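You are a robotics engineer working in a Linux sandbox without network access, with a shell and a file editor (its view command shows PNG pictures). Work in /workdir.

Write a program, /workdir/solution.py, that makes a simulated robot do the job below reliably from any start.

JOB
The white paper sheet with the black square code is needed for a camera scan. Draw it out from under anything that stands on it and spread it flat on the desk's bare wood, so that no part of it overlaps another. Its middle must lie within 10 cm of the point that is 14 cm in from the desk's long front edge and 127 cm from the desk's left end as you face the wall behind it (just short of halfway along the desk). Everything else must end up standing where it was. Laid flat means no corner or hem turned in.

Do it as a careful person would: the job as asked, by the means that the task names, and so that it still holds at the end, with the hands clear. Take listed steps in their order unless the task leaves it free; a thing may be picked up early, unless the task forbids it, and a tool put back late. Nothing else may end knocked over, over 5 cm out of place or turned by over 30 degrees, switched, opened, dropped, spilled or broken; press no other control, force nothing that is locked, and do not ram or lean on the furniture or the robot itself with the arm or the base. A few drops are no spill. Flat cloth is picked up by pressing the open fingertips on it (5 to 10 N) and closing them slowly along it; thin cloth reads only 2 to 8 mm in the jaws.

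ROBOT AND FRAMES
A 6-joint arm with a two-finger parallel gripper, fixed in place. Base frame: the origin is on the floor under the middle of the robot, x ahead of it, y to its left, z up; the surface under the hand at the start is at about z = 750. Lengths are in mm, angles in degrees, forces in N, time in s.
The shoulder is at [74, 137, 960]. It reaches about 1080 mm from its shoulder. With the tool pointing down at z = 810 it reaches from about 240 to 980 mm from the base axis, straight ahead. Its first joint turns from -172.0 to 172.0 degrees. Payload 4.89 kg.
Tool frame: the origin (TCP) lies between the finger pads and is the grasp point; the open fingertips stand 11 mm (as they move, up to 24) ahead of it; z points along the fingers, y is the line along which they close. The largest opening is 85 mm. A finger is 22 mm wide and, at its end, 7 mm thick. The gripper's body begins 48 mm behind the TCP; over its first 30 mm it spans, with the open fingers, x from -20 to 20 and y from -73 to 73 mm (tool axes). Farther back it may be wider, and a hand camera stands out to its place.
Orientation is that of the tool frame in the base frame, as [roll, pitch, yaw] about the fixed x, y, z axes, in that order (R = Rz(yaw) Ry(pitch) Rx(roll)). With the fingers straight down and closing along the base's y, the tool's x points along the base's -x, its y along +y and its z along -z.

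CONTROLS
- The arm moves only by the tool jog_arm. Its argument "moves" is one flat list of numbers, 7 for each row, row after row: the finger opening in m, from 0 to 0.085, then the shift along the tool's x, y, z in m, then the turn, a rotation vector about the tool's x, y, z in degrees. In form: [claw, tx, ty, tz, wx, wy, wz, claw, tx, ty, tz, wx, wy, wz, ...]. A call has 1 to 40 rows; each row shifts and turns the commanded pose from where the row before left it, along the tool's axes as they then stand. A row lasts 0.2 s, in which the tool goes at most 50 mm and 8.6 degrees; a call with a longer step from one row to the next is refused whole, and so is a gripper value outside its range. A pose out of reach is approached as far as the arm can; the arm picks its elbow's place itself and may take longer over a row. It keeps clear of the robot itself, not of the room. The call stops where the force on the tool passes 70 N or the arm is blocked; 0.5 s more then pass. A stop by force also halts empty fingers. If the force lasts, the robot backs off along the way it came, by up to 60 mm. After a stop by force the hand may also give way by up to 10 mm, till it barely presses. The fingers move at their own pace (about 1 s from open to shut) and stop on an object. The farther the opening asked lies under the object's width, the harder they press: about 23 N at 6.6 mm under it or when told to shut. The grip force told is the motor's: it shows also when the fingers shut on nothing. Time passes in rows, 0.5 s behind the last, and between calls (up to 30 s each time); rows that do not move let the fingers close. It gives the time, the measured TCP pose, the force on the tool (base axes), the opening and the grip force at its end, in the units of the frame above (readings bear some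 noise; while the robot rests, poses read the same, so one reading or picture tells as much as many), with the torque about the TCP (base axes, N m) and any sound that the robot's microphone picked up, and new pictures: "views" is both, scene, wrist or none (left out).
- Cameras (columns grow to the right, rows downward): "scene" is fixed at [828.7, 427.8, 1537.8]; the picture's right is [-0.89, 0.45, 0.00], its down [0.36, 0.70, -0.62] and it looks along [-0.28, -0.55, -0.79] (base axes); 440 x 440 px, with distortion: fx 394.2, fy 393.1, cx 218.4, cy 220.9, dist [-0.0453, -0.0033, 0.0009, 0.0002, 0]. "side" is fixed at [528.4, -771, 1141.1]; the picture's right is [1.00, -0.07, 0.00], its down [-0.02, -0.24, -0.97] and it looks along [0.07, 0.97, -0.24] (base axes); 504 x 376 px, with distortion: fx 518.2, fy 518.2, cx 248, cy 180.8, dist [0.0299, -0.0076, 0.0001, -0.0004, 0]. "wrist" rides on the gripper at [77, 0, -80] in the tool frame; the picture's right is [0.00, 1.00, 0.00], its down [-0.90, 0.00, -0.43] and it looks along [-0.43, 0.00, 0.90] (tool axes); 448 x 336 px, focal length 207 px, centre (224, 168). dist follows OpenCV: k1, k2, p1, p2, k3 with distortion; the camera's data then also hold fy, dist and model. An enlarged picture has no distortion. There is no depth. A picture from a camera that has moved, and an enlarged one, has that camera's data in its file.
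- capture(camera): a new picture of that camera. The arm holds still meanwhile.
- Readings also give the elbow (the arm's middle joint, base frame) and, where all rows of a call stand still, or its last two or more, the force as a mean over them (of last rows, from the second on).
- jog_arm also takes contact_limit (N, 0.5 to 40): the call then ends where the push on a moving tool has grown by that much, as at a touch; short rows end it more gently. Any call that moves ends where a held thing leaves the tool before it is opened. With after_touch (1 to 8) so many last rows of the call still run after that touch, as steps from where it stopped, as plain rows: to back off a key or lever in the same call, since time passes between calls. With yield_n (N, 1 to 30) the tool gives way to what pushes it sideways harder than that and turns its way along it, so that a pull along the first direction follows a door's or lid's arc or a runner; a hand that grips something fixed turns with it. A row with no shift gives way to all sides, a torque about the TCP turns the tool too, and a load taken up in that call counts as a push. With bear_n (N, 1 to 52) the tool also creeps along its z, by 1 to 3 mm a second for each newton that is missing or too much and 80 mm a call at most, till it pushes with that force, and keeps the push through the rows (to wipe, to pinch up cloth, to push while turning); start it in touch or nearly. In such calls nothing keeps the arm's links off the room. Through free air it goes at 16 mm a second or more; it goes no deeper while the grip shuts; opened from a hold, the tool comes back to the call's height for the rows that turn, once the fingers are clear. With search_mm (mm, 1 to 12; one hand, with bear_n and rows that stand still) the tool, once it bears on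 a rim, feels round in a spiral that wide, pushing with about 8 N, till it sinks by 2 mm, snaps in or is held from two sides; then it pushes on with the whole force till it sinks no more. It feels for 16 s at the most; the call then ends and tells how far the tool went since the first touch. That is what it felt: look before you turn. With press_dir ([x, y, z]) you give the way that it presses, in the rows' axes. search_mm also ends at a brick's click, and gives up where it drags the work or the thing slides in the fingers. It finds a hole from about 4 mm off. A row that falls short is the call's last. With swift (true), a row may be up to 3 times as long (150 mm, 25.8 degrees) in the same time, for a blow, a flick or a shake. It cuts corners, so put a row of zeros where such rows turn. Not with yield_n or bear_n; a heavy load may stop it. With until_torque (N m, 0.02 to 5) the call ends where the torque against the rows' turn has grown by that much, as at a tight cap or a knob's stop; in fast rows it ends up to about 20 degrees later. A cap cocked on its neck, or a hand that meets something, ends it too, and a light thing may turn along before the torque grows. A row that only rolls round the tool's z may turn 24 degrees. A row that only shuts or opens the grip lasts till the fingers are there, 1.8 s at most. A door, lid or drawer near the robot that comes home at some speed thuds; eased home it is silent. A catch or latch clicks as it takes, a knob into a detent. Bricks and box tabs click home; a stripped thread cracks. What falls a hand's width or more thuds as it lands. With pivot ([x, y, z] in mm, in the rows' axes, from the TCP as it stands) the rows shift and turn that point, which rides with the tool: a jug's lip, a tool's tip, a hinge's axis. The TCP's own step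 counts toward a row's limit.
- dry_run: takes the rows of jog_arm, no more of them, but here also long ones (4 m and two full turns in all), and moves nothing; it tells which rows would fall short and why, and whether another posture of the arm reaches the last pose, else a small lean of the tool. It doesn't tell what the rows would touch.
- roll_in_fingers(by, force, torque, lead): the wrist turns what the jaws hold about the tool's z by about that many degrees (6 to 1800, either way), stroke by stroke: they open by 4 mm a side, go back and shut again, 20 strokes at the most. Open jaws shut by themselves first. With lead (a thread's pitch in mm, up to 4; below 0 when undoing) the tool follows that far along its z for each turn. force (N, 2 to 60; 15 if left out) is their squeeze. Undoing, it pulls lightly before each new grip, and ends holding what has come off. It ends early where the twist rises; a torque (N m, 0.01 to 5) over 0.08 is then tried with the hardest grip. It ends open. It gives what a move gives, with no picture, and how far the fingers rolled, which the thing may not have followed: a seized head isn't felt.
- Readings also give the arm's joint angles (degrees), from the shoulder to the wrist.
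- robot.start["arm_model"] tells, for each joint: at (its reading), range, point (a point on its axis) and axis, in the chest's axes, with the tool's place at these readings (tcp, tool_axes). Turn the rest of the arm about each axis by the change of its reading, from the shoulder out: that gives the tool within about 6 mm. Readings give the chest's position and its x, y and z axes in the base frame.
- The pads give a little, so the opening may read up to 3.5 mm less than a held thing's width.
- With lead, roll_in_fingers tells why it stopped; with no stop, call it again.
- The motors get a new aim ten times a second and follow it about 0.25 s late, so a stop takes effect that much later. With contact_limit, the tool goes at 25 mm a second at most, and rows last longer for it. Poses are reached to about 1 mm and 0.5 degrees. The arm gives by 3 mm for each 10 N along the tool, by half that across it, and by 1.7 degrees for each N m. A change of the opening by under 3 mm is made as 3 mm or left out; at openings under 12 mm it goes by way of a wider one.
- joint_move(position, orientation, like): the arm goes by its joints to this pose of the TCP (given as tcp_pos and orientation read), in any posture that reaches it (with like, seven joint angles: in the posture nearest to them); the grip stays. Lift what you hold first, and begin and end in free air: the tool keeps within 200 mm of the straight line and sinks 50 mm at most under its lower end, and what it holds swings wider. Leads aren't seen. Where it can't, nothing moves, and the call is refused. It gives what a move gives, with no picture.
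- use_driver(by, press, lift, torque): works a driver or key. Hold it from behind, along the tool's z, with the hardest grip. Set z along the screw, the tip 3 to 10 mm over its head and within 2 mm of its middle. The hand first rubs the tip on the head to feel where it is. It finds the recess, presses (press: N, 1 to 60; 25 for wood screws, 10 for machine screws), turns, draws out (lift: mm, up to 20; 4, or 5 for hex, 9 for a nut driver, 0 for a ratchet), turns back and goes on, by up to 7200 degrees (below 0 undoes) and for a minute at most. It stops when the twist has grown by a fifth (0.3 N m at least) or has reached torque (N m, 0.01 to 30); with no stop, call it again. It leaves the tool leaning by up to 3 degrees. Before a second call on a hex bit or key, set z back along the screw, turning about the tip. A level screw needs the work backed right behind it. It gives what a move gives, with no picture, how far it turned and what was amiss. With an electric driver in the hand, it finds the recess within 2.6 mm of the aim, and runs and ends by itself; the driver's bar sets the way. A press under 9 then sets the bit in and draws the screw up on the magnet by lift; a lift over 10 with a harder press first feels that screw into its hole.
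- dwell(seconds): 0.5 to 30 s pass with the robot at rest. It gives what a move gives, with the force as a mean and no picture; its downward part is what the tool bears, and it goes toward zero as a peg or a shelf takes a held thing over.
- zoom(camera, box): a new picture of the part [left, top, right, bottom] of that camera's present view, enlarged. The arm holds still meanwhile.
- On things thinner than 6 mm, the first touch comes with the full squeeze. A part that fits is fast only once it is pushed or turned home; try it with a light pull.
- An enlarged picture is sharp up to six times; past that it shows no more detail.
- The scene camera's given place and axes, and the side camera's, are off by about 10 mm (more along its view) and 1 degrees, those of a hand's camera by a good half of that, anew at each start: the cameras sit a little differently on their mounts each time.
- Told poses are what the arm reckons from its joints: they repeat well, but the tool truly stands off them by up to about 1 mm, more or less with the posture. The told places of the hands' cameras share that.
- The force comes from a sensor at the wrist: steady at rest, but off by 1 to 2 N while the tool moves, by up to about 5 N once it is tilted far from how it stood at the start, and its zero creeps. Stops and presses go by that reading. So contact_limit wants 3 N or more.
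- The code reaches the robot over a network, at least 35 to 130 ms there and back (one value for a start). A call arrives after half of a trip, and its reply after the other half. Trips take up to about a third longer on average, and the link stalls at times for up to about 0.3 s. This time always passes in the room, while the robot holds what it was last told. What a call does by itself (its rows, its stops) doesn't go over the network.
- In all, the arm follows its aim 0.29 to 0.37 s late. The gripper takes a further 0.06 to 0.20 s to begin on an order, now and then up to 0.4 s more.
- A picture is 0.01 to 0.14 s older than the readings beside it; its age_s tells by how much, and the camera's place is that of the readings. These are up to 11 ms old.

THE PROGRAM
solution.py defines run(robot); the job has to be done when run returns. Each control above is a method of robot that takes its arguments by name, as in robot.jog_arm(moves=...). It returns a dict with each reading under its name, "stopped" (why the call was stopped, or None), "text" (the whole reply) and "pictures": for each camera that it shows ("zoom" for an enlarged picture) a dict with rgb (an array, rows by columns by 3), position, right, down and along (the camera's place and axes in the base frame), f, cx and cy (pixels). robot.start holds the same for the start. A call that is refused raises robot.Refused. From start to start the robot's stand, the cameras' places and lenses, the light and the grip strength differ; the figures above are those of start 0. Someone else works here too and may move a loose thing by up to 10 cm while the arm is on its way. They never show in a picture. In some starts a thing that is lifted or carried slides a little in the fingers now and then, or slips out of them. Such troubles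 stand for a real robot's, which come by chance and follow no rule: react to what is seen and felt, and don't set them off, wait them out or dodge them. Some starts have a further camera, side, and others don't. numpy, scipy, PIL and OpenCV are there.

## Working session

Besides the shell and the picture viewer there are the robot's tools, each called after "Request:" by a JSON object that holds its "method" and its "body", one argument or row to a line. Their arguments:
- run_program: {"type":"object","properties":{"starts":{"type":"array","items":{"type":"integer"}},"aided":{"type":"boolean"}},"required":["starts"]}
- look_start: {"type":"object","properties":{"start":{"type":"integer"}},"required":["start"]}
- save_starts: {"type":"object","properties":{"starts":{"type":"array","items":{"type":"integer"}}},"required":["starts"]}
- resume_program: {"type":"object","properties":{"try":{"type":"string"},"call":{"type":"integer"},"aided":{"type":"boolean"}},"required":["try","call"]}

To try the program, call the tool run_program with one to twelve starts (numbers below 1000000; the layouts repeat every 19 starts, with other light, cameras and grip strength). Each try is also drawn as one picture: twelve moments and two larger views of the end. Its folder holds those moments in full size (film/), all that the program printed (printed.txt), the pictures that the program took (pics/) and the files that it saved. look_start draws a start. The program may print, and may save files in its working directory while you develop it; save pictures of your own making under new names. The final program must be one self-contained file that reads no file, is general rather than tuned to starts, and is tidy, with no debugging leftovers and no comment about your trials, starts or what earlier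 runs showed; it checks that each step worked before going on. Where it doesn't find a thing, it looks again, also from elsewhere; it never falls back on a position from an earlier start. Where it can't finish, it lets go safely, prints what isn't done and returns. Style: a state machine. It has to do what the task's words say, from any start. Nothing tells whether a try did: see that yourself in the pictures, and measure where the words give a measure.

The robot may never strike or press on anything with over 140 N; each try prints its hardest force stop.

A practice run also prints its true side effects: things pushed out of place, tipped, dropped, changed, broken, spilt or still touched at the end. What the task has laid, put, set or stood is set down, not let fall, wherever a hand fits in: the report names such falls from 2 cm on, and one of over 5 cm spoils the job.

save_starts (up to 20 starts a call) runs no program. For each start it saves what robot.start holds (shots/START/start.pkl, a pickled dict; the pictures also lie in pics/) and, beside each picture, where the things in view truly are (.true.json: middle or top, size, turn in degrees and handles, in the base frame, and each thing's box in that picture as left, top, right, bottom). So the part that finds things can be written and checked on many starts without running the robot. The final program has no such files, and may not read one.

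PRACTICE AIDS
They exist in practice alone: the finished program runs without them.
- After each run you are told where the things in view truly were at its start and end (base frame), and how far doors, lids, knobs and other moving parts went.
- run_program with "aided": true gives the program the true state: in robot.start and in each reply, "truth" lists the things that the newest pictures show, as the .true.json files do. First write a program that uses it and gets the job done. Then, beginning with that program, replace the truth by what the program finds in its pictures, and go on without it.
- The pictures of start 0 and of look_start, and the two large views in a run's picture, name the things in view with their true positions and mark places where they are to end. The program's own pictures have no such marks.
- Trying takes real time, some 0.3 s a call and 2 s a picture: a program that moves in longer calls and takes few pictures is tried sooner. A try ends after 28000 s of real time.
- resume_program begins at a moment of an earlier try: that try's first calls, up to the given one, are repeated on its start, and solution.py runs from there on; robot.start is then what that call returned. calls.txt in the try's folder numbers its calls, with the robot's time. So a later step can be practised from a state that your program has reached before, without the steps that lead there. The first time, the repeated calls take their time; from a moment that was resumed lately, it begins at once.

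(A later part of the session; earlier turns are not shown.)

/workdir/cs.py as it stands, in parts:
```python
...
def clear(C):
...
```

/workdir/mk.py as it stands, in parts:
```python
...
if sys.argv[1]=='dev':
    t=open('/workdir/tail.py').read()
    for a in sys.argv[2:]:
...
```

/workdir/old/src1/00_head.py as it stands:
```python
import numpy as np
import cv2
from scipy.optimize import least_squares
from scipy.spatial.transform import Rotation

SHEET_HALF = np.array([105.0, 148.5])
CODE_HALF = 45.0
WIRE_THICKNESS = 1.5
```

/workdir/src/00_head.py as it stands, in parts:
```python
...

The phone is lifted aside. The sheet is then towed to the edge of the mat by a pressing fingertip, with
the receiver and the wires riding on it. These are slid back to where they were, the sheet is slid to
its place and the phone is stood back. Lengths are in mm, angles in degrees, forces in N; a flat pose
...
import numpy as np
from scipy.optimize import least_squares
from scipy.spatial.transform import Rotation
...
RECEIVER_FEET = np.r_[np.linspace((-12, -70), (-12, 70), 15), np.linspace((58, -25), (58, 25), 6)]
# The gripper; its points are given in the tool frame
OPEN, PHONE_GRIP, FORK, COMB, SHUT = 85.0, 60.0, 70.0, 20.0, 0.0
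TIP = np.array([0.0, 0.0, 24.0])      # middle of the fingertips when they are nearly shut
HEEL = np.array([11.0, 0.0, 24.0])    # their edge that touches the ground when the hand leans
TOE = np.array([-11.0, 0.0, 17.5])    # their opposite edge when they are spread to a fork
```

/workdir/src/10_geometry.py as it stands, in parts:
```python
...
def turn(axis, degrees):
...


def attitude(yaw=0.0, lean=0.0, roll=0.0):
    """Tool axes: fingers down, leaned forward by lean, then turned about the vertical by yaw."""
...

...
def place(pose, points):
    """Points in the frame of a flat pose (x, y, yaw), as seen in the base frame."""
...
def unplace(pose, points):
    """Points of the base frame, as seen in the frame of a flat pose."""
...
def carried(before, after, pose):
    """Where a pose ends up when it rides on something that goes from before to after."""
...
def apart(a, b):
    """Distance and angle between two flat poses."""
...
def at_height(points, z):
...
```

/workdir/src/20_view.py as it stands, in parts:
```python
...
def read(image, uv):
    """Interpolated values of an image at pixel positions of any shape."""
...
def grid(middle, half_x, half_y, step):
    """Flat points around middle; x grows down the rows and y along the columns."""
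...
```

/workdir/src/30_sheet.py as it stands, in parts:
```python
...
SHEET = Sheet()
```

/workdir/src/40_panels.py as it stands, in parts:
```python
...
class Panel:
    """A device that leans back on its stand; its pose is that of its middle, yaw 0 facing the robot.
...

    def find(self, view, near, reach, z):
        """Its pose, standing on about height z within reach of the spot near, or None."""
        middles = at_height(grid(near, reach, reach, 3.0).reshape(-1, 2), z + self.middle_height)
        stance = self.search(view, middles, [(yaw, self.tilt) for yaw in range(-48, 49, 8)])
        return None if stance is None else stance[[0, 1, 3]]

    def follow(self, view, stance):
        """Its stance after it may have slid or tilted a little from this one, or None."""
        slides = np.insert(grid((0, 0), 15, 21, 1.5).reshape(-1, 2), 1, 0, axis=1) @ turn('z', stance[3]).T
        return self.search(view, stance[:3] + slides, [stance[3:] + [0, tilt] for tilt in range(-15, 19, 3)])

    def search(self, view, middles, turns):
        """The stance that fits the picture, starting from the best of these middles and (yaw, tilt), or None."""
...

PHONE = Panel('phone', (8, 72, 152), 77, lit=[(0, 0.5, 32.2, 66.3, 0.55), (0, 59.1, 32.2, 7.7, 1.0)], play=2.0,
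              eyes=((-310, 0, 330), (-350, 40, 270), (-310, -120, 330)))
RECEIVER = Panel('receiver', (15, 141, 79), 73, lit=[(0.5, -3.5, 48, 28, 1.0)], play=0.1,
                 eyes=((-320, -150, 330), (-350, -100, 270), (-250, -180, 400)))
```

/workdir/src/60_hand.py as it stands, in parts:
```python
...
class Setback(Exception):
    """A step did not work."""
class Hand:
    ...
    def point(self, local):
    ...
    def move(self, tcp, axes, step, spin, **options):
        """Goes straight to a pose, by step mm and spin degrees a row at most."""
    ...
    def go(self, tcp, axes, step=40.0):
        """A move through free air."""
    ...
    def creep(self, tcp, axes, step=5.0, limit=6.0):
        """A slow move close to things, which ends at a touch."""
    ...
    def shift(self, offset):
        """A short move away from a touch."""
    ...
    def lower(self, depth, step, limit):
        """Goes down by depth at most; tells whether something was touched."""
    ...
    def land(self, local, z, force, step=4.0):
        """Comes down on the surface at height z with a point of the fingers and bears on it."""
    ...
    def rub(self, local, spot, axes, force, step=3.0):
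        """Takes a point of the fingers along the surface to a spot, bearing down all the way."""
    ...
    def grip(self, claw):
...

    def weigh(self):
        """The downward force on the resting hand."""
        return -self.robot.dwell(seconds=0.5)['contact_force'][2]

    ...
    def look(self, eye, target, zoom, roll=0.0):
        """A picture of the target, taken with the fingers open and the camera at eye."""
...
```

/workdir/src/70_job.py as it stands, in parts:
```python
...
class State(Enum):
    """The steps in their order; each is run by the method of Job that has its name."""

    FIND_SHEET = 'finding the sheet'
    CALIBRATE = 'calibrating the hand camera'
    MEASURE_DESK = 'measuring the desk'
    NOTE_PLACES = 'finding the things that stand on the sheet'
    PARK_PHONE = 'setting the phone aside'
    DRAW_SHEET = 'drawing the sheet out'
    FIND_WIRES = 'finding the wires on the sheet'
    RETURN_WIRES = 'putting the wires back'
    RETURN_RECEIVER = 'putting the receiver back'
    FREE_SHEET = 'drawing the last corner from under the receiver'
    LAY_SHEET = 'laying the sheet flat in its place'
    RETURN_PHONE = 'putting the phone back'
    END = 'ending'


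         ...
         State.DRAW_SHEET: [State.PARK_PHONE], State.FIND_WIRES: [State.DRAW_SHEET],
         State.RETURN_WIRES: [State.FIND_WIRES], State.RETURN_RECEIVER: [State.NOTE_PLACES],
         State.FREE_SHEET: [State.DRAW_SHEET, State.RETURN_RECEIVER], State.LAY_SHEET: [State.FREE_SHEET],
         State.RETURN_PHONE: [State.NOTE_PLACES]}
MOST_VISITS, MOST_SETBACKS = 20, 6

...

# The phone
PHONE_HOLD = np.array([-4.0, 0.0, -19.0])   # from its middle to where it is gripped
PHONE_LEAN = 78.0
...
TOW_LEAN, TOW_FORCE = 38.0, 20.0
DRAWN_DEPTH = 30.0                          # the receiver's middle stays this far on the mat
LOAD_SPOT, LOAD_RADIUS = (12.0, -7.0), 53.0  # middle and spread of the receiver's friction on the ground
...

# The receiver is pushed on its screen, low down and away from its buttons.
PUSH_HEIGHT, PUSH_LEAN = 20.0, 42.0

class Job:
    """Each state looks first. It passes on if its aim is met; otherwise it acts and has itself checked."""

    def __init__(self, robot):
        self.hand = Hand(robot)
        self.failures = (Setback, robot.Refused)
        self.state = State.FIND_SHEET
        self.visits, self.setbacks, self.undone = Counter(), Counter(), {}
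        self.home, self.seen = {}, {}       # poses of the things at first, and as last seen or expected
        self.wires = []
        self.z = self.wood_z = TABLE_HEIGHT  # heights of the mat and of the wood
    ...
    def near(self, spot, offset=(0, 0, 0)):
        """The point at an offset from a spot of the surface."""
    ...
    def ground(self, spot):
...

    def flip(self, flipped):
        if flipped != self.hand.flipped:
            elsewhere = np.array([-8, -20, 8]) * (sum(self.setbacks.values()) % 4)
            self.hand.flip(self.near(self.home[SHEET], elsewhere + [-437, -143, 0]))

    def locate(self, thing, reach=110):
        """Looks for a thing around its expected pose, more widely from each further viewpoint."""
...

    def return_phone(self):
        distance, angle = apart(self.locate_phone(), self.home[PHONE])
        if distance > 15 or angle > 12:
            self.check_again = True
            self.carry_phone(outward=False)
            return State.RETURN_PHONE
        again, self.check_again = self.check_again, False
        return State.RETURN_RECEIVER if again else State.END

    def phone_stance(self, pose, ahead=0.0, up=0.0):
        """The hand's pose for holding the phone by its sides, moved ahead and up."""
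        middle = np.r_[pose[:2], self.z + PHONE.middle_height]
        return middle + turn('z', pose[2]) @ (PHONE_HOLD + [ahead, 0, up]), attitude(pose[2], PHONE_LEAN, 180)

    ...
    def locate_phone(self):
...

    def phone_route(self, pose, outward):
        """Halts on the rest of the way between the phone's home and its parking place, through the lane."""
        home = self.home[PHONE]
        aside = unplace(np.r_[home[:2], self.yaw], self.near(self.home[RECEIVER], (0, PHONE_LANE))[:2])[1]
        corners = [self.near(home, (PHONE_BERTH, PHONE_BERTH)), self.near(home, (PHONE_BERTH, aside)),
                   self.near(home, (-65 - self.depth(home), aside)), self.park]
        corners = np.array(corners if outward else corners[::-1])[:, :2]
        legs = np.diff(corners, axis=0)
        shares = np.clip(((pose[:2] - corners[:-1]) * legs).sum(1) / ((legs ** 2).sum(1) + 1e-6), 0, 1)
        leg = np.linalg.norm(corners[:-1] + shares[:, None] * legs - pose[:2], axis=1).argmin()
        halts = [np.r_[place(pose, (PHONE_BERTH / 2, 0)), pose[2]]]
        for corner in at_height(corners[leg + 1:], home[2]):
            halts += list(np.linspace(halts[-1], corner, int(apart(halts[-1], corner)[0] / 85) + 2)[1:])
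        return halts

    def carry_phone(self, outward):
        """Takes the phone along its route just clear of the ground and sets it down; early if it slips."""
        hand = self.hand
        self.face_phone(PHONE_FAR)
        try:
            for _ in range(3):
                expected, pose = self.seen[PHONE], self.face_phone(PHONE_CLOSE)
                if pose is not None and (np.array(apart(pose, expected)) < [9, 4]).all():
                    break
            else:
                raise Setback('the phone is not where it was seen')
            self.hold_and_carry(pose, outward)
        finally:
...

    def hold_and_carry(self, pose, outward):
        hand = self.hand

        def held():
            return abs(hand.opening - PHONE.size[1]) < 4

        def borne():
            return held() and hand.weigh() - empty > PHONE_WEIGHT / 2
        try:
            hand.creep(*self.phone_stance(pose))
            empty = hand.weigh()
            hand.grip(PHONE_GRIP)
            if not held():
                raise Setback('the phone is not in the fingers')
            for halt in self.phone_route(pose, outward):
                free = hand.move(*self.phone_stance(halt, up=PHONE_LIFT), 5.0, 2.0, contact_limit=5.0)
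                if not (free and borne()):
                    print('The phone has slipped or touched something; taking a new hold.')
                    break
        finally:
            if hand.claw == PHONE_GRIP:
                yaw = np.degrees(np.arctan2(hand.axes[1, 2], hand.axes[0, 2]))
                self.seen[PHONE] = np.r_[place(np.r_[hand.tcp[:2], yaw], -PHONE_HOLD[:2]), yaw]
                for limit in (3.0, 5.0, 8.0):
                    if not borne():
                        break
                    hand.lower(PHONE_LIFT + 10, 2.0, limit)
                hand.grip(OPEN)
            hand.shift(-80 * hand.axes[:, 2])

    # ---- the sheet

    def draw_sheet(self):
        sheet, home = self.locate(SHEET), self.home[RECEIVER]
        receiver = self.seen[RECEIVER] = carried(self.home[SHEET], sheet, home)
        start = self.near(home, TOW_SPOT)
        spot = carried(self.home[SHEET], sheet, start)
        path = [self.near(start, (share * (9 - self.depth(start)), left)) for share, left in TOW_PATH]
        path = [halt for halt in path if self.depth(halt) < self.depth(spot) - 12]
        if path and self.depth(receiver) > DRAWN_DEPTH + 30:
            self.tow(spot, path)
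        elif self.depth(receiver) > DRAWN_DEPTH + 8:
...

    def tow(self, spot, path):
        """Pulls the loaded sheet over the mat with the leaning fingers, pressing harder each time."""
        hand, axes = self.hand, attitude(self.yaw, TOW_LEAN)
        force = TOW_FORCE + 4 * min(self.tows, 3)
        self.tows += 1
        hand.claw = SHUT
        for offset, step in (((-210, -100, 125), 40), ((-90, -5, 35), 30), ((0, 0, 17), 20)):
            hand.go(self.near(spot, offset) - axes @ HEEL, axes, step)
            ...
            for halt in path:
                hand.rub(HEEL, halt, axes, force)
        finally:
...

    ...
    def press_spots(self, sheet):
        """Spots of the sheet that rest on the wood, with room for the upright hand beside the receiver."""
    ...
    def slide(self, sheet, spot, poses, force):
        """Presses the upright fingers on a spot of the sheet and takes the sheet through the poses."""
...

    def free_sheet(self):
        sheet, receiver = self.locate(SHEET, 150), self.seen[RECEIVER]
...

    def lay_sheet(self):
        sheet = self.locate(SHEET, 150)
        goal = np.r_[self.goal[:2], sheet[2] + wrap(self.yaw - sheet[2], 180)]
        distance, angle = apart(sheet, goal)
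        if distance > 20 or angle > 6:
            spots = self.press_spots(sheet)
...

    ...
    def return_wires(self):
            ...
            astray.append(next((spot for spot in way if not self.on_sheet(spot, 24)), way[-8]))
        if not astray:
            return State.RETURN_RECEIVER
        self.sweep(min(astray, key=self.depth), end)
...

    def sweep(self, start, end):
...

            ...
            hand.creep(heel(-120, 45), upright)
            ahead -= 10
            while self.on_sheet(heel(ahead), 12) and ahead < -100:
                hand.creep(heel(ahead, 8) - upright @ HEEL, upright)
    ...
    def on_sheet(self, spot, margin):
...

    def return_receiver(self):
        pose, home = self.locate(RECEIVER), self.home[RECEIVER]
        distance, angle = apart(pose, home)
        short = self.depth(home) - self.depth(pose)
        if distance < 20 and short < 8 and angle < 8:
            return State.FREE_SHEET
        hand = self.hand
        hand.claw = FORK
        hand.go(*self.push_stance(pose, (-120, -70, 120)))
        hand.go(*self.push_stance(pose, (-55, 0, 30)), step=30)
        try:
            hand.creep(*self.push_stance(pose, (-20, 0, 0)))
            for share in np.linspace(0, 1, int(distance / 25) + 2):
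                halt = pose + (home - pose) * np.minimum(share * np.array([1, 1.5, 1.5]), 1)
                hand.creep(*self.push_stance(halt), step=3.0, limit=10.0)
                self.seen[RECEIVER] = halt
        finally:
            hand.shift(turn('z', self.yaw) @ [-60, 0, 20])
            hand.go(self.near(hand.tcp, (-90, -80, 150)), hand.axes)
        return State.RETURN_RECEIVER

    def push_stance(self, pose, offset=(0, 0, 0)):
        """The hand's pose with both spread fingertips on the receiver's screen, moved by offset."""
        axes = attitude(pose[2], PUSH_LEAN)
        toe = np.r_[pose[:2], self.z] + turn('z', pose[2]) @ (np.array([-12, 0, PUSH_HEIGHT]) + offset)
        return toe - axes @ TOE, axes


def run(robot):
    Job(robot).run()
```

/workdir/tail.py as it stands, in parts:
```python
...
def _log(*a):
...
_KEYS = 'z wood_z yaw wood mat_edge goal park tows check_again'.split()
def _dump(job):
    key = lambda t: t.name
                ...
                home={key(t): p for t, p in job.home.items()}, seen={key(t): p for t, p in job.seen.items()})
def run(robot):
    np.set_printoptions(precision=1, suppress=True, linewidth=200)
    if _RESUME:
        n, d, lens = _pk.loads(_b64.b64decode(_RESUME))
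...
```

View /tmp/a.png

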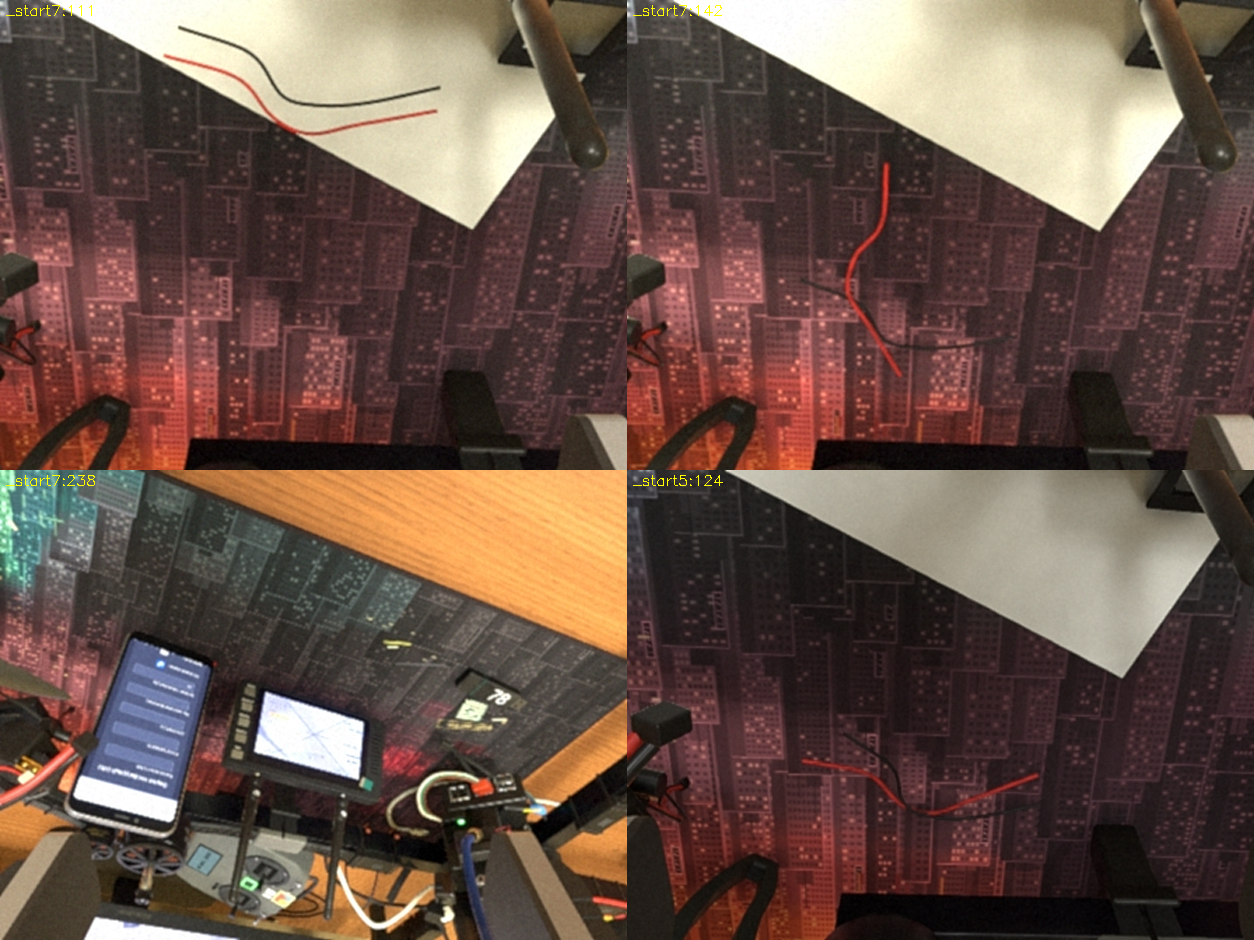

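```bash
cd /workdir; cp -r src old/src_035; python - <<'P'
import re
def sub(path, old, new):
    s=open(path).read(); assert s.count(old)==1,(path,old,s.count(old)); open(path,'w').write(s.replace(old,new))
def between(path, a, b, new):
    s=open(path).read(); i=s.index(a); j=s.index(b,i); open(path,'w').write(s[:i]+new+s[j:])
H,PN,HD,J='src/00_head.py','src/40_panels.py','src/60_hand.py','src/70_job.py'

sub(H,"""The phone is lifted aside. The sheet is then towed to the edge of the mat by a pressing fingertip, with
the receiver and the wires riding on it.""","""The phone is lifted aside. The sheet is then towed to the edge of the mat by the pressing fingertips, with
the receiver and the wires riding on it.""")
between(H,"OPEN, PHONE_GRIP","TIP =","OPEN, FORK, PHONE_GRIP, RAKE, COMB, NARROW, SHUT = 85.0, 70.0, 60.0, 36.0, 20.0, 14.0, 0.0\n")

between(PN,"    def find(self, view","    def follow",'''    def find(self, view, near, reach, z):
        """Its pose, standing on about height z within reach of the spot near, or None."""
        stance = self.find_stance(view, near, reach, z)
        return None if stance is None else stance[[0, 1, 3]]

    def find_stance(self, view, near, reach, z):
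        middles = at_height(grid(near, reach, reach, 3.0).reshape(-1, 2), z + self.middle_height)
        return self.search(view, middles, [(yaw, self.tilt) for yaw in range(-48, 49, 8)])

''')
sub(PN,"play=2.0,","play=(2, 3),")
sub(PN,"play=0.1,","play=(0.1, 3),")
sub(PN,"(0, 59.1, 32.2, 7.7, 1.0)], play=(2, 3),\n              eyes=","(0, 59.1, 32.2, 7.7, 1.0)],\n              play=(2, 3), eyes=")

between(HD,"    def weigh(self)","    def flip(self","")
s=open(HD).read()
s+='''
class Hold:
    """A panel that the flipped hand holds by its sides; the camera watches how it sits in the fingers."""

    def __init__(self, hand, panel, stance):
        self.hand, self.panel = hand, panel
        self.note(stance)
        if not self.watch():
            raise Setback(f'the {panel.name} is not in the fingers')
        self.first_seat, self.first_slant = self.seat, self.slant

    def lean(self):
        return np.degrees(np.arccos(-self.hand.axes[2, 2]))

    def note(self, stance):
        self.seat = (stance[:3] - self.hand.tcp) @ self.hand.axes
        self.slant = stance[4] - self.lean()

    def stance(self):
        ahead = self.hand.axes[:, 2]
        return np.r_[self.hand.point(self.seat), np.degrees(np.arctan2(ahead[1], ahead[0])), self.lean() + self.slant]

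    def gripped(self):
        return abs(self.hand.opening - self.panel.size[1]) < 4

    def watch(self):
        """Looks at it anew; tells whether it is still in the fingers."""
        stance = self.panel.follow(self.hand.view(), self.stance())
        if stance is not None:
            self.note(stance)
        return stance is not None and self.gripped()

    def has_slid(self):
        return np.linalg.norm(self.seat - self.first_seat) > 9 or abs(self.slant - self.first_slant) > 4.5

    def bring(self, pose, z, tilt):
        """Takes its middle to a pose at height z; tells whether it got there without a touch."""
        axes = attitude(pose[2], min(tilt - self.slant, 87), 180)
        return self.hand.move(np.r_[pose[:2], z] - axes @ self.seat, axes, 5.0, 2.0, contact_limit=5.0)

'''
open(HD,'w').write(s)

between(J,"    RETURN_RECEIVER = '","    LAY_SHEET = '","""    FREE_SHEET = 'working the sheet from under the receiver'
    RETURN_RECEIVER = 'putting the receiver back'
    OPEN_STAND = "opening the receiver's stand as it was"
""")
between(J,"         State.RETURN_WIRES: [","MOST_VISITS","""         State.RETURN_WIRES: [State.FIND_WIRES], State.FREE_SHEET: [State.DRAW_SHEET],
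         State.RETURN_RECEIVER: [State.NOTE_PLACES], State.OPEN_STAND: [State.RETURN_RECEIVER],
         State.LAY_SHEET: [State.FREE_SHEET, State.RETURN_RECEIVER], State.RETURN_PHONE: [State.NOTE_PLACES]}
""")
between(J,"# The phone\n","DRAWN_DEPTH =","""# The phone. It topples forward if it lands on its stand, so it is carried and set down a little more upright.
PHONE_HOLD = np.array([-4.0, 0.0, -19.0])   # from its middle to where it is gripped
PHONE_LEAN = 78.0
PHONE_LIFT = 9.0
CARRY_TILT, LANDING_TILT = PHONE.tilt + 2, PHONE.tilt + 4
PHONE_BERTH = (3.0, 8.0)                    # kept (ahead, left) from the plug that hangs before its right edge
PHONE_FAR, PHONE_CLOSE = (-190, 70), (-108, 23)   # halts (ahead, up) on the way to it
PHONE_LANE = -125.0                         # it passes this far to the left of the receiver's middle

# The tow starts just in front of the receiver, the sheet's main load. The path, as (share of the way to the
# mat's edge, mm to the left, yaw), keeps the sheet between its neighbours and swings its far corner clear.
TOW_SPOT = (-40.0, 10.0)
TOW_PATH = ((0.18, 4, 4), (0.36, 9, 9), (0.55, 11, 12), (0.78, 11, 12), (1.0, 11, 12))
TOW_LEAN, TOW_FORCE = 38.0, 22.0
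""")
between(J,"# The receiver is pushed on its screen","\n\nclass Job","""# The receiver is pushed on its screen, clear of its buttons, and level with the hinge of its stand: pushed
# lower down, the stand folds. A folded stand slides open when the top edge is pressed and eased back.
PUSH_HEIGHT, PUSH_LEAN = 47.0, 50.0
PUSH_STAGE = 70.0
STAND_LEAN, STAND_FORCE = 58.0, 12.0
""")
between(J,"    def return_phone(self)","    def phone_stance",'''    def return_phone(self):
        distance, angle = apart(self.locate_phone(), self.home[PHONE])
        if distance > 20 or angle > 12:
            self.check_again = True
            self.carry_phone(outward=False)
            return State.RETURN_PHONE
        again, self.check_again = self.check_again, False
        return State.RETURN_RECEIVER if again else State.END

''')
between(J,"    def phone_route(","    def carry_phone",'''    def phone_route(self, pose, outward):
        """Halts on the rest of the way between the phone's home and its parking place, through the lane."""
        home = self.home[PHONE]
        ahead, left = PHONE_BERTH
        lane = unplace(np.r_[home[:2], self.yaw], self.near(self.seen[RECEIVER], (0, PHONE_LANE))[:2])[1]
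        lane = np.clip(lane, left, 2 * left)
        corners = [self.near(home, offset) for offset in ((ahead, left), (ahead, lane), (-65 - self.depth(home), lane))]
        corners = np.array(corners + [self.park])[::1 if outward else -1, :2]
        legs = np.diff(corners, axis=0)
        shares = np.clip(((pose[:2] - corners[:-1]) * legs).sum(1) / ((legs ** 2).sum(1) + 1e-6), 0, 1)
        leg = np.linalg.norm(corners[:-1] + shares[:, None] * legs - pose[:2], axis=1).argmin()
        halts = [np.r_[place(pose, (ahead, 0)), pose[2]]]
        for corner in at_height(corners[leg + 1:], home[2]):
            halts += list(np.linspace(halts[-1], corner, int(apart(halts[-1], corner)[0] / 85) + 2)[1:])
        return halts

''')
between(J,"    def hold_and_carry(","    # ---- the sheet",'''    def hold_and_carry(self, pose, outward):
        hand, hold = self.hand, None
        middle = self.z + PHONE.middle_height
        try:
            hand.creep(*self.phone_stance(pose))
            hand.grip(PHONE_GRIP)
            hold = Hold(hand, PHONE, np.r_[pose[:2], middle, pose[2], PHONE.tilt])
            for halt in self.phone_route(pose, outward):
                free = hold.bring(halt, middle + PHONE_LIFT, CARRY_TILT)
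                if not hold.watch() or hold.has_slid() or not free:
                    print('The phone has slipped or touched something; taking a new hold.')
                    break
        finally:
            if hold is not None:
                self.set_down(hold)
            hand.grip(OPEN)
            hand.shift(-80 * hand.axes[:, 2])

    def set_down(self, hold):
        """Lowers the held phone, clear of the mat's edge, until its lower edge is seen to be on the ground."""
        for limit in (3.0, 5.0, 8.0):
            pose = self.seen[PHONE] = hold.stance()[[0, 1, 3]]
            if not hold.gripped():
                return
            foot = self.depth(place(pose, (-14, 0)))
            if abs(foot) < 14:
                pose[:2] = self.near(pose, (np.copysign(14, foot) - foot, 0))[:2]
            standing = self.ground(place(pose, (-14, 0))) + PHONE.middle_height
            hold.bring(pose, standing + 7, LANDING_TILT)
            self.hand.lower(16, 2.0, limit)
            hold.watch()
            *_, z, _, tilt = hold.stance()
            if z < standing + 4 and abs(tilt - LANDING_TILT) < 3:
                return

''')
between(J,"        path = [self.near(start, (share","        if path and",'''        path = [np.r_[self.near(start, (share * (9 - self.depth(start)), left))[:2], self.yaw + yaw]
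                for share, left, yaw in TOW_PATH]
        path = [halt for halt in path if self.depth(halt) < self.depth(spot) - 12]
''')
sub(J,'''        start = self.near(home, TOW_SPOT)
''','''        start = np.r_[self.near(home, TOW_SPOT)[:2], self.yaw]
''')
sub(J,"hand, axes = self.hand, attitude(self.yaw, TOW_LEAN)","hand, axes = self.hand, attitude(spot[2], TOW_LEAN)")
sub(J,"""        hand.claw = SHUT
        for offset, step in (((-210""","""        hand.claw = RAKE
        for offset, step in (((-210""")
sub(J,"hand.rub(HEEL, halt, axes, force)","hand.rub(HEEL, halt, attitude(halt[2], TOW_LEAN), force)")
between(J,"    def free_sheet(self)","    def lay_sheet",'''    def overlap(self):
        """How far the receiver has to slide ahead to stand clear of the sheet."""
        feet = place(self.seen[RECEIVER], RECEIVER_FEET)
        ahead = turn('z', self.yaw)[:2, 0]
        return next(way for way in range(0, 400, 2) if not self.on_sheet(feet + way * ahead, 4))

    def free_sheet(self):
        """Pushes the receiver along the sheet and draws both out again, till its way home leads off the sheet."""
        receiver, sheet = self.locate(RECEIVER), self.locate(SHEET, 150)
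        room, depth = self.depth(self.home[RECEIVER]) - self.depth(receiver), self.depth(receiver)
        if self.overlap() <= max(room - 20, 0):
            return State.RETURN_RECEIVER
        if depth < DRAWN_DEPTH + PUSH_STAGE / 2:
            self.push(receiver, receiver + (self.home[RECEIVER] - receiver) * min(PUSH_STAGE / room, 1))
        else:
            spots = self.press_spots(sheet)
            spot = spots[np.linalg.norm((spots - receiver[:2]) * [0.3, 1], axis=1).argmin()]
            drawn = np.r_[self.near(sheet, (max(DRAWN_DEPTH - depth, -90), 0))[:2], sheet[2]]
            self.slide(sheet, spot, [drawn], 10.0)
            self.seen[RECEIVER] = carried(sheet, drawn, receiver)
        return State.FREE_SHEET

''')
sub(J,'''        sheet = self.locate(SHEET, 150)
        goal =''','''        sheet = self.locate(SHEET, 150)
        if self.overlap():
            return State.FREE_SHEET
        goal =''')
sub(J,'''        if not astray:
            return State.RETURN_RECEIVER''','''        if not astray:
            return State.FREE_SHEET''')
sub(J,"ahead -= 10\n","ahead -= 7\n")
between(J,"    def return_receiver(self)","\n\ndef run(robot)",'''    def return_receiver(self):
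        pose, home = self.locate(RECEIVER), self.home[RECEIVER]
        distance, angle = apart(pose, home)
        short = self.depth(home) - self.depth(pose)
        if short > 8 or angle > 8:
            self.push(pose, np.r_[self.near(home, (max(3 - short, 0), 2))[:2], home[2]])
            return State.RETURN_RECEIVER
        if distance > 40:
            raise Setback('the receiver stands beside its place')
        return State.OPEN_STAND

    def push(self, pose, target):
        """Pushes the receiver to a pose along a smooth curve, since it goes the way that its back faces."""
        hand = self.hand
        length, aside = unplace(target, pose[:2]) * [-1, 1]
        shares = np.linspace(0, 1, int(length / 22) + 2)
        slope = np.tan(np.radians(pose[2] - target[2]))
        course = CubicHermiteSpline([-length, 0], [aside, aside - np.clip(aside, -length / 4, length / 4)], [slope, 0])
        hand.claw = FORK
        hand.go(*self.push_stance(pose, (-120, -70, 100)))
        hand.go(*self.push_stance(pose, (-55, 0, 20)), step=30)
        try:
            hand.creep(*self.push_stance(pose, (-20, 0, 0)))
            for ahead in (shares - 1) * length:
                halt = np.r_[place(target, (ahead, course(ahead))), target[2] + np.degrees(np.arctan(course(ahead, 1)))]
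                hand.creep(*self.push_stance(halt), step=3.0, limit=10.0)
                self.seen[RECEIVER] = halt
        finally:
            hand.shift(turn('z', self.yaw) @ [-60, 0, 10])
            hand.go(self.near(hand.tcp, (-90, -80, 150)), hand.axes)

    def push_stance(self, pose, offset=(0, 0, 0)):
        """The hand's pose with both spread fingertips on the receiver's screen, moved by offset."""
        axes = attitude(pose[2], PUSH_LEAN)
        toe = np.r_[pose[:2], self.z] + turn('z', pose[2]) @ (np.array([-4, 0, PUSH_HEIGHT]) + offset)
        return toe - axes @ TOE, axes

    def open_stand(self):
        hand, pose = self.hand, self.seen[RECEIVER]
        eye = RECEIVER.eyes[self.setbacks[State.OPEN_STAND] % len(RECEIVER.eyes)]
        view = hand.look(self.near(pose, eye), self.near(pose, (0, 0, RECEIVER.middle_height)), 3.0)
        stance = RECEIVER.find_stance(view, pose, 30, self.z)
        if stance is None:
            raise Setback('the receiver is not in sight')
        if stance[4] < RECEIVER.tilt + 3:
            return State.LAY_SHEET
        top = stance[:3] + RECEIVER.axes(stance) @ [-1, -3, RECEIVER.size[2] / 2]
        way = RECEIVER.size[2] * np.radians(stance[4] - RECEIVER.tilt) + 3
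        axes = attitude(stance[3], STAND_LEAN)

        def heel(*offset):
            return top + turn('z', stance[3]) @ offset
        hand.claw = NARROW
        hand.go(heel(-130, -70, 110) - axes @ HEEL, axes)
        hand.go(heel(-45, 0, 25) - axes @ HEEL, axes, step=25)
        try:
            hand.creep(heel(0, 0, 12) - axes @ HEEL, axes)
            hand.land(HEEL, top[2], STAND_FORCE, step=2.0)
            hand.rub(HEEL, heel(way, 0, 0), axes, STAND_FORCE, step=1.0)
        finally:
            hand.shift([0, 0, 14])
            hand.go(heel(-130, -70, 110) - axes @ HEEL, axes)
        return State.OPEN_STAND
''')
sub(H,"from scipy.optimize","from scipy.interpolate import CubicHermiteSpline\nfrom scipy.optimize")
P
python - <<'P'
s=open('/workdir/tail.py').read()
s=s.replace("def _dump(job):","""_watch = Hold.watch
def _watched(self):
    ok = _watch(self); _log('    held', ok, self.stance(), 'seat', self.seat, round(float(self.slant), 1)); return ok
Hold.watch = _watched
_search = Panel.search
def _searched(self, *a):
    s = _search(self, *a)
    if self is RECEIVER: _log('    stance', s)
    return s
Panel.search = _searched
def _dump(job):""")
open('/workdir/tail.py','w').write(s)
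P
python mk.py dev trace; awk 'length>118' src/*.py | cut -c1-60
```

```text
1279 lines; longest 120
        corners = [self.near(home, offset) for offset in ((a
        course = CubicHermiteSpline([-length, 0], [aside, as
                halt = np.r_[place(target, (ahead, course(ah
```

```bash
cd /workdir; ls; wc -l src/*.py; cat src/00_head.py src/10_geometry.py src/20_view.py
```

```text
body.py
cal19.pkl
cal19b.pkl
cs.py
dev.py
e1.py
ex.py
exp.py
last.sh
lg.sh
lib.py
mk.py
mk.sh
mont.py
old
pics
runs
rv.sh
shots
show.py
sm.sh
solution.py
src
start0
t1.py
t10.py
t11.py
t12.py
t13.py
t14.py
t15.py
t16.py
t2.py
t20.py
t21.py
t22.py
t3.py
t4.py
t5.py
t6.py
t7.py
t8.py
t9.py
tail.py
tile.py
tri.py
tw.sh
   36 src/00_head.py
   50 src/10_geometry.py
  124 src/20_view.py
   31 src/25_desk.py
   76 src/30_sheet.py
  106 src/40_panels.py
   66 src/45_wires.py
  158 src/60_hand.py
  557 src/70_job.py
 1204 total
"""Draws the code sheet out from under the things on it and lays it flat on the desk's bare wood.

The phone is lifted aside. The sheet is then towed to the edge of the mat by the pressing fingertips, with
the receiver and the wires riding on it. These are slid back to where they were, the sheet is slid to
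its place and the phone is stood back. Lengths are in mm, angles in degrees, forces in N; a flat pose
is (x, y, yaw), and offsets are (ahead, left, up) for someone who faces the desk.
"""
from collections import Counter
from enum import Enum

import cv2
import numpy as np
from scipy.interpolate import CubicHermiteSpline
from scipy.optimize import least_squares
from scipy.spatial.transform import Rotation

# The job
GOAL_FROM_FRONT = 140.0
GOAL_FROM_LEFT = 1270.0
EDGE_MARGIN = 20.0                    # the sheet is laid this much further from the desk's edge

# The things
TABLE_HEIGHT = 750.0
SHEET_HALF = np.array([105.0, 148.5])
CODE_HALF = 45.0
WIRE_THICKNESS = 1.5
RECEIVER_DEPTH = 58.0                 # from its middle to the foot of its stand
RECEIVER_FEET = np.r_[np.linspace((-12, -70), (-12, 70), 15), np.linspace((58, -25), (58, 25), 6)]

# The gripper; its points are given in the tool frame
OPEN, FORK, PHONE_GRIP, RAKE, COMB, NARROW, SHUT = 85.0, 70.0, 60.0, 36.0, 20.0, 14.0, 0.0
TIP = np.array([0.0, 0.0, 24.0])      # middle of the fingertips when they are nearly shut
HEEL = np.array([11.0, 0.0, 24.0])    # their edge that touches the ground when the hand leans
TOE = np.array([-11.0, 0.0, 17.5])    # their opposite edge when they are spread to a fork


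# ------------------------------------------------------------------ geometry

def turn(axis, degrees):
    return Rotation.from_euler(axis, degrees, degrees=True).as_matrix()


def attitude(yaw=0.0, lean=0.0, roll=0.0):
    """Tool axes: fingers down, leaned forward by lean, then turned about the vertical by yaw."""
    return turn('z', yaw) @ turn('y', -lean) @ np.diag([-1.0, 1.0, -1.0]) @ turn('z', roll)


def wrap(degrees, period=360.0):
    return (degrees + period / 2) % period - period / 2


def place(pose, points):
    """Points in the frame of a flat pose (x, y, yaw), as seen in the base frame."""
    return np.asarray(points, float) @ turn('z', pose[2])[:2, :2].T + pose[:2]


def unplace(pose, points):
    """Points of the base frame, as seen in the frame of a flat pose."""
    return (np.asarray(points, float) - pose[:2]) @ turn('z', pose[2])[:2, :2]


def carried(before, after, pose):
    """Where a pose ends up when it rides on something that goes from before to after."""
    return np.r_[place(after, unplace(before, pose[:2])), pose[2] + after[2] - before[2]]


def apart(a, b):
    """Distance and angle between two flat poses."""
    return np.linalg.norm(a[:2] - b[:2]), abs(wrap(a[2] - b[2]))


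def at_height(points, z):
    points = np.asarray(points, float)
    return np.concatenate([points, np.full(points.shape[:-1] + (1,), z)], -1)


def fit_line(along, across, tolerance):
    """Slope, offset and support of the line across = slope * along + offset that most points keep to."""
    first, second = np.triu_indices(len(along), max(1, len(along) // 5))
    slopes = (across[second] - across[first]) / (along[second] - along[first])
    offsets = across[first] - slopes * along[first]
    near = abs(slopes[:, None] * along + offsets[:, None] - across) < tolerance
    best = near[near.sum(1).argmax()]
    return (*np.polyfit(along[best], across[best], 1), best.sum())


# ------------------------------------------------------------------ pictures

class View:
    """A picture of the hand camera; mount is the shift and turn from its told to its true pose."""

    def __init__(self, picture, mount):
        self.rgb = picture['rgb'].astype(np.float32)
        self.told_eye = np.array(picture['position'], float)
        self.told_axes = np.c_[picture['right'], picture['down'], picture['along']]
        self.focal = np.array([picture['f'], picture.get('fy', picture['f'])])
        self.centre = np.array([picture['cx'], picture['cy']]) - 0.5
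        self.remount(mount)

    def remount(self, mount):
        self.eye = self.told_eye + self.told_axes @ mount[:3]
        self.axes = self.told_axes @ Rotation.from_rotvec(mount[3:6], degrees=True).as_matrix()

    def pixels(self, points):
        local = (np.asarray(points, float) - self.eye) @ self.axes
        return self.centre + self.focal * local[..., :2] / np.maximum(local[..., 2:], 1.0)

    def on_plane(self, pixels, z):
        rays = at_height((pixels - self.centre) / self.focal, 1.0) @ self.axes.T
        return (self.eye + rays * (z - self.eye[2]) / rays[..., 2:])[..., :2]

    def shows(self, points):
        uv = self.pixels(points)
        return ((uv > 1) & (uv < np.array(self.rgb.shape[1::-1]) - 2)).all(-1)

    def sample(self, points, image=None):
        """The picture (or an image made from it) at these points in space."""
        return read(self.rgb if image is None else image, self.pixels(points))


def read(image, uv):
    """Interpolated values of an image at pixel positions of any shape."""
    count = uv.size // 2
    rows = np.resize(uv.astype(np.float32), (count // 1024 + 1, 1024, 2))
    values = cv2.remap(image, rows, None, cv2.INTER_LINEAR, borderMode=cv2.BORDER_REPLICATE)
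    return values.reshape(-1, *image.shape[2:])[:count].reshape(uv.shape[:-1] + image.shape[2:])


def grid(middle, half_x, half_y, step):
    """Flat points around middle; x grows down the rows and y along the columns."""
    xs = np.arange(-half_x, half_x + step / 2, step) + middle[0]
    ys = np.arange(-half_y, half_y + step / 2, step) + middle[1]
    return np.stack(np.meshgrid(xs, ys, indexing='ij'), -1)


def blur(image, sigma):
    return cv2.GaussianBlur(image, (0, 0), sigma)


def redness(rgb):
    return np.log((rgb[..., 0] + 5) / (rgb[..., 1] + 5))


def whiteness(rgb):
    return np.log(rgb.min(-1) + 20)


def peak(profiles):
    """Sub-sample place and height of the highest value along the last axis."""
    index = profiles[..., 1:-1].argmax(-1)[..., None] + 1
    left, top, right = (np.take_along_axis(profiles, index + k, -1)[..., 0] for k in (-1, 0, 1))
    nudge = 0.5 * (right - left) / np.maximum(2 * top - left - right, 1e-9)
    return index[..., 0] + np.clip(nudge, -1, 1), top


# ------------------------------------------------------------------ camera calibration

def match_ground(views, middle, z, reach):
    """Pixel pairs that show the same spot of the mat or the sheet in two of the views."""
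    half = 10
    spots = at_height(grid(middle, 150, 220, 1.0), z)
    tops, usable = [], []
    for view in views:
        rgb = view.sample(spots)
        wood = (redness(blur(rgb, 2)) > 0.25) & (rgb[..., 1] > 1.2 * rgb[..., 2])
        tops.append(blur(np.log(rgb.mean(-1) + 30), 1.0))
        usable.append(cv2.erode((view.shows(spots) & ~wood).astype(np.uint8), np.ones((2 * half + 1,) * 2)))
    matches = []
    for a, b in zip(*np.triu_indices(len(views), 1)):
        mask = usable[a] & usable[b]
        edge = half + reach
        mask[:edge], mask[-edge:], mask[:, :edge], mask[:, -edge:] = 0, 0, 0, 0
        corners = cv2.goodFeaturesToTrack(tops[a], 250, 0.003, 9, mask=mask, blockSize=7)
        here, there = [], []
        for c, r in [] if corners is None else corners[:, 0].astype(int):
            scores = cv2.matchTemplate(tops[b][r - edge:r + edge + 1, c - edge:c + edge + 1],
                                       tops[a][r - half:r + half + 1, c - half:c + half + 1],
                                       cv2.TM_CCOEFF_NORMED)
            row, column = np.unravel_index(scores.argmax(), scores.shape)
            if scores[row, column] > 0.85 and 0 < min(row, column) and max(row, column) < 2 * reach:
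                here.append(spots[r, c])
                there.append(spots[r, c] + [peak(scores[:, column])[0] - reach, peak(scores[row])[0] - reach, 0])
        if here:
            matches.append((views[a], views[a].pixels(here), views[b], views[b].pixels(there)))
    return matches


def find_mount(views, middle, z):
    """The camera's mounting error and the mat's height that make the views agree, or None."""
    def misfit(values):
        for view in views:
            view.remount(values)
        return np.concatenate([a.on_plane(here, values[6]) - b.on_plane(there, values[6])
                               for a, here, b, there in matches])

    values = np.r_[np.zeros(6), z]
    for view in views:
        view.remount(values)
    for reach, scale in ((24, 4.0), (8, 1.0), (4, 0.5)):
        matches = match_ground(views, middle, values[6], reach)
        if len(matches) < len(views):
            return None
        values = least_squares(lambda v: np.r_[misfit(v).ravel(), v[:3] / 10, v[3:6]],
                               values, loss='cauchy', f_scale=scale).x
        errors = np.linalg.norm(misfit(values), axis=1)
    if (errors < 1.5).sum() < 80 or np.median(errors) > 1.5:
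        return None
    return values[:6], values[6]
```

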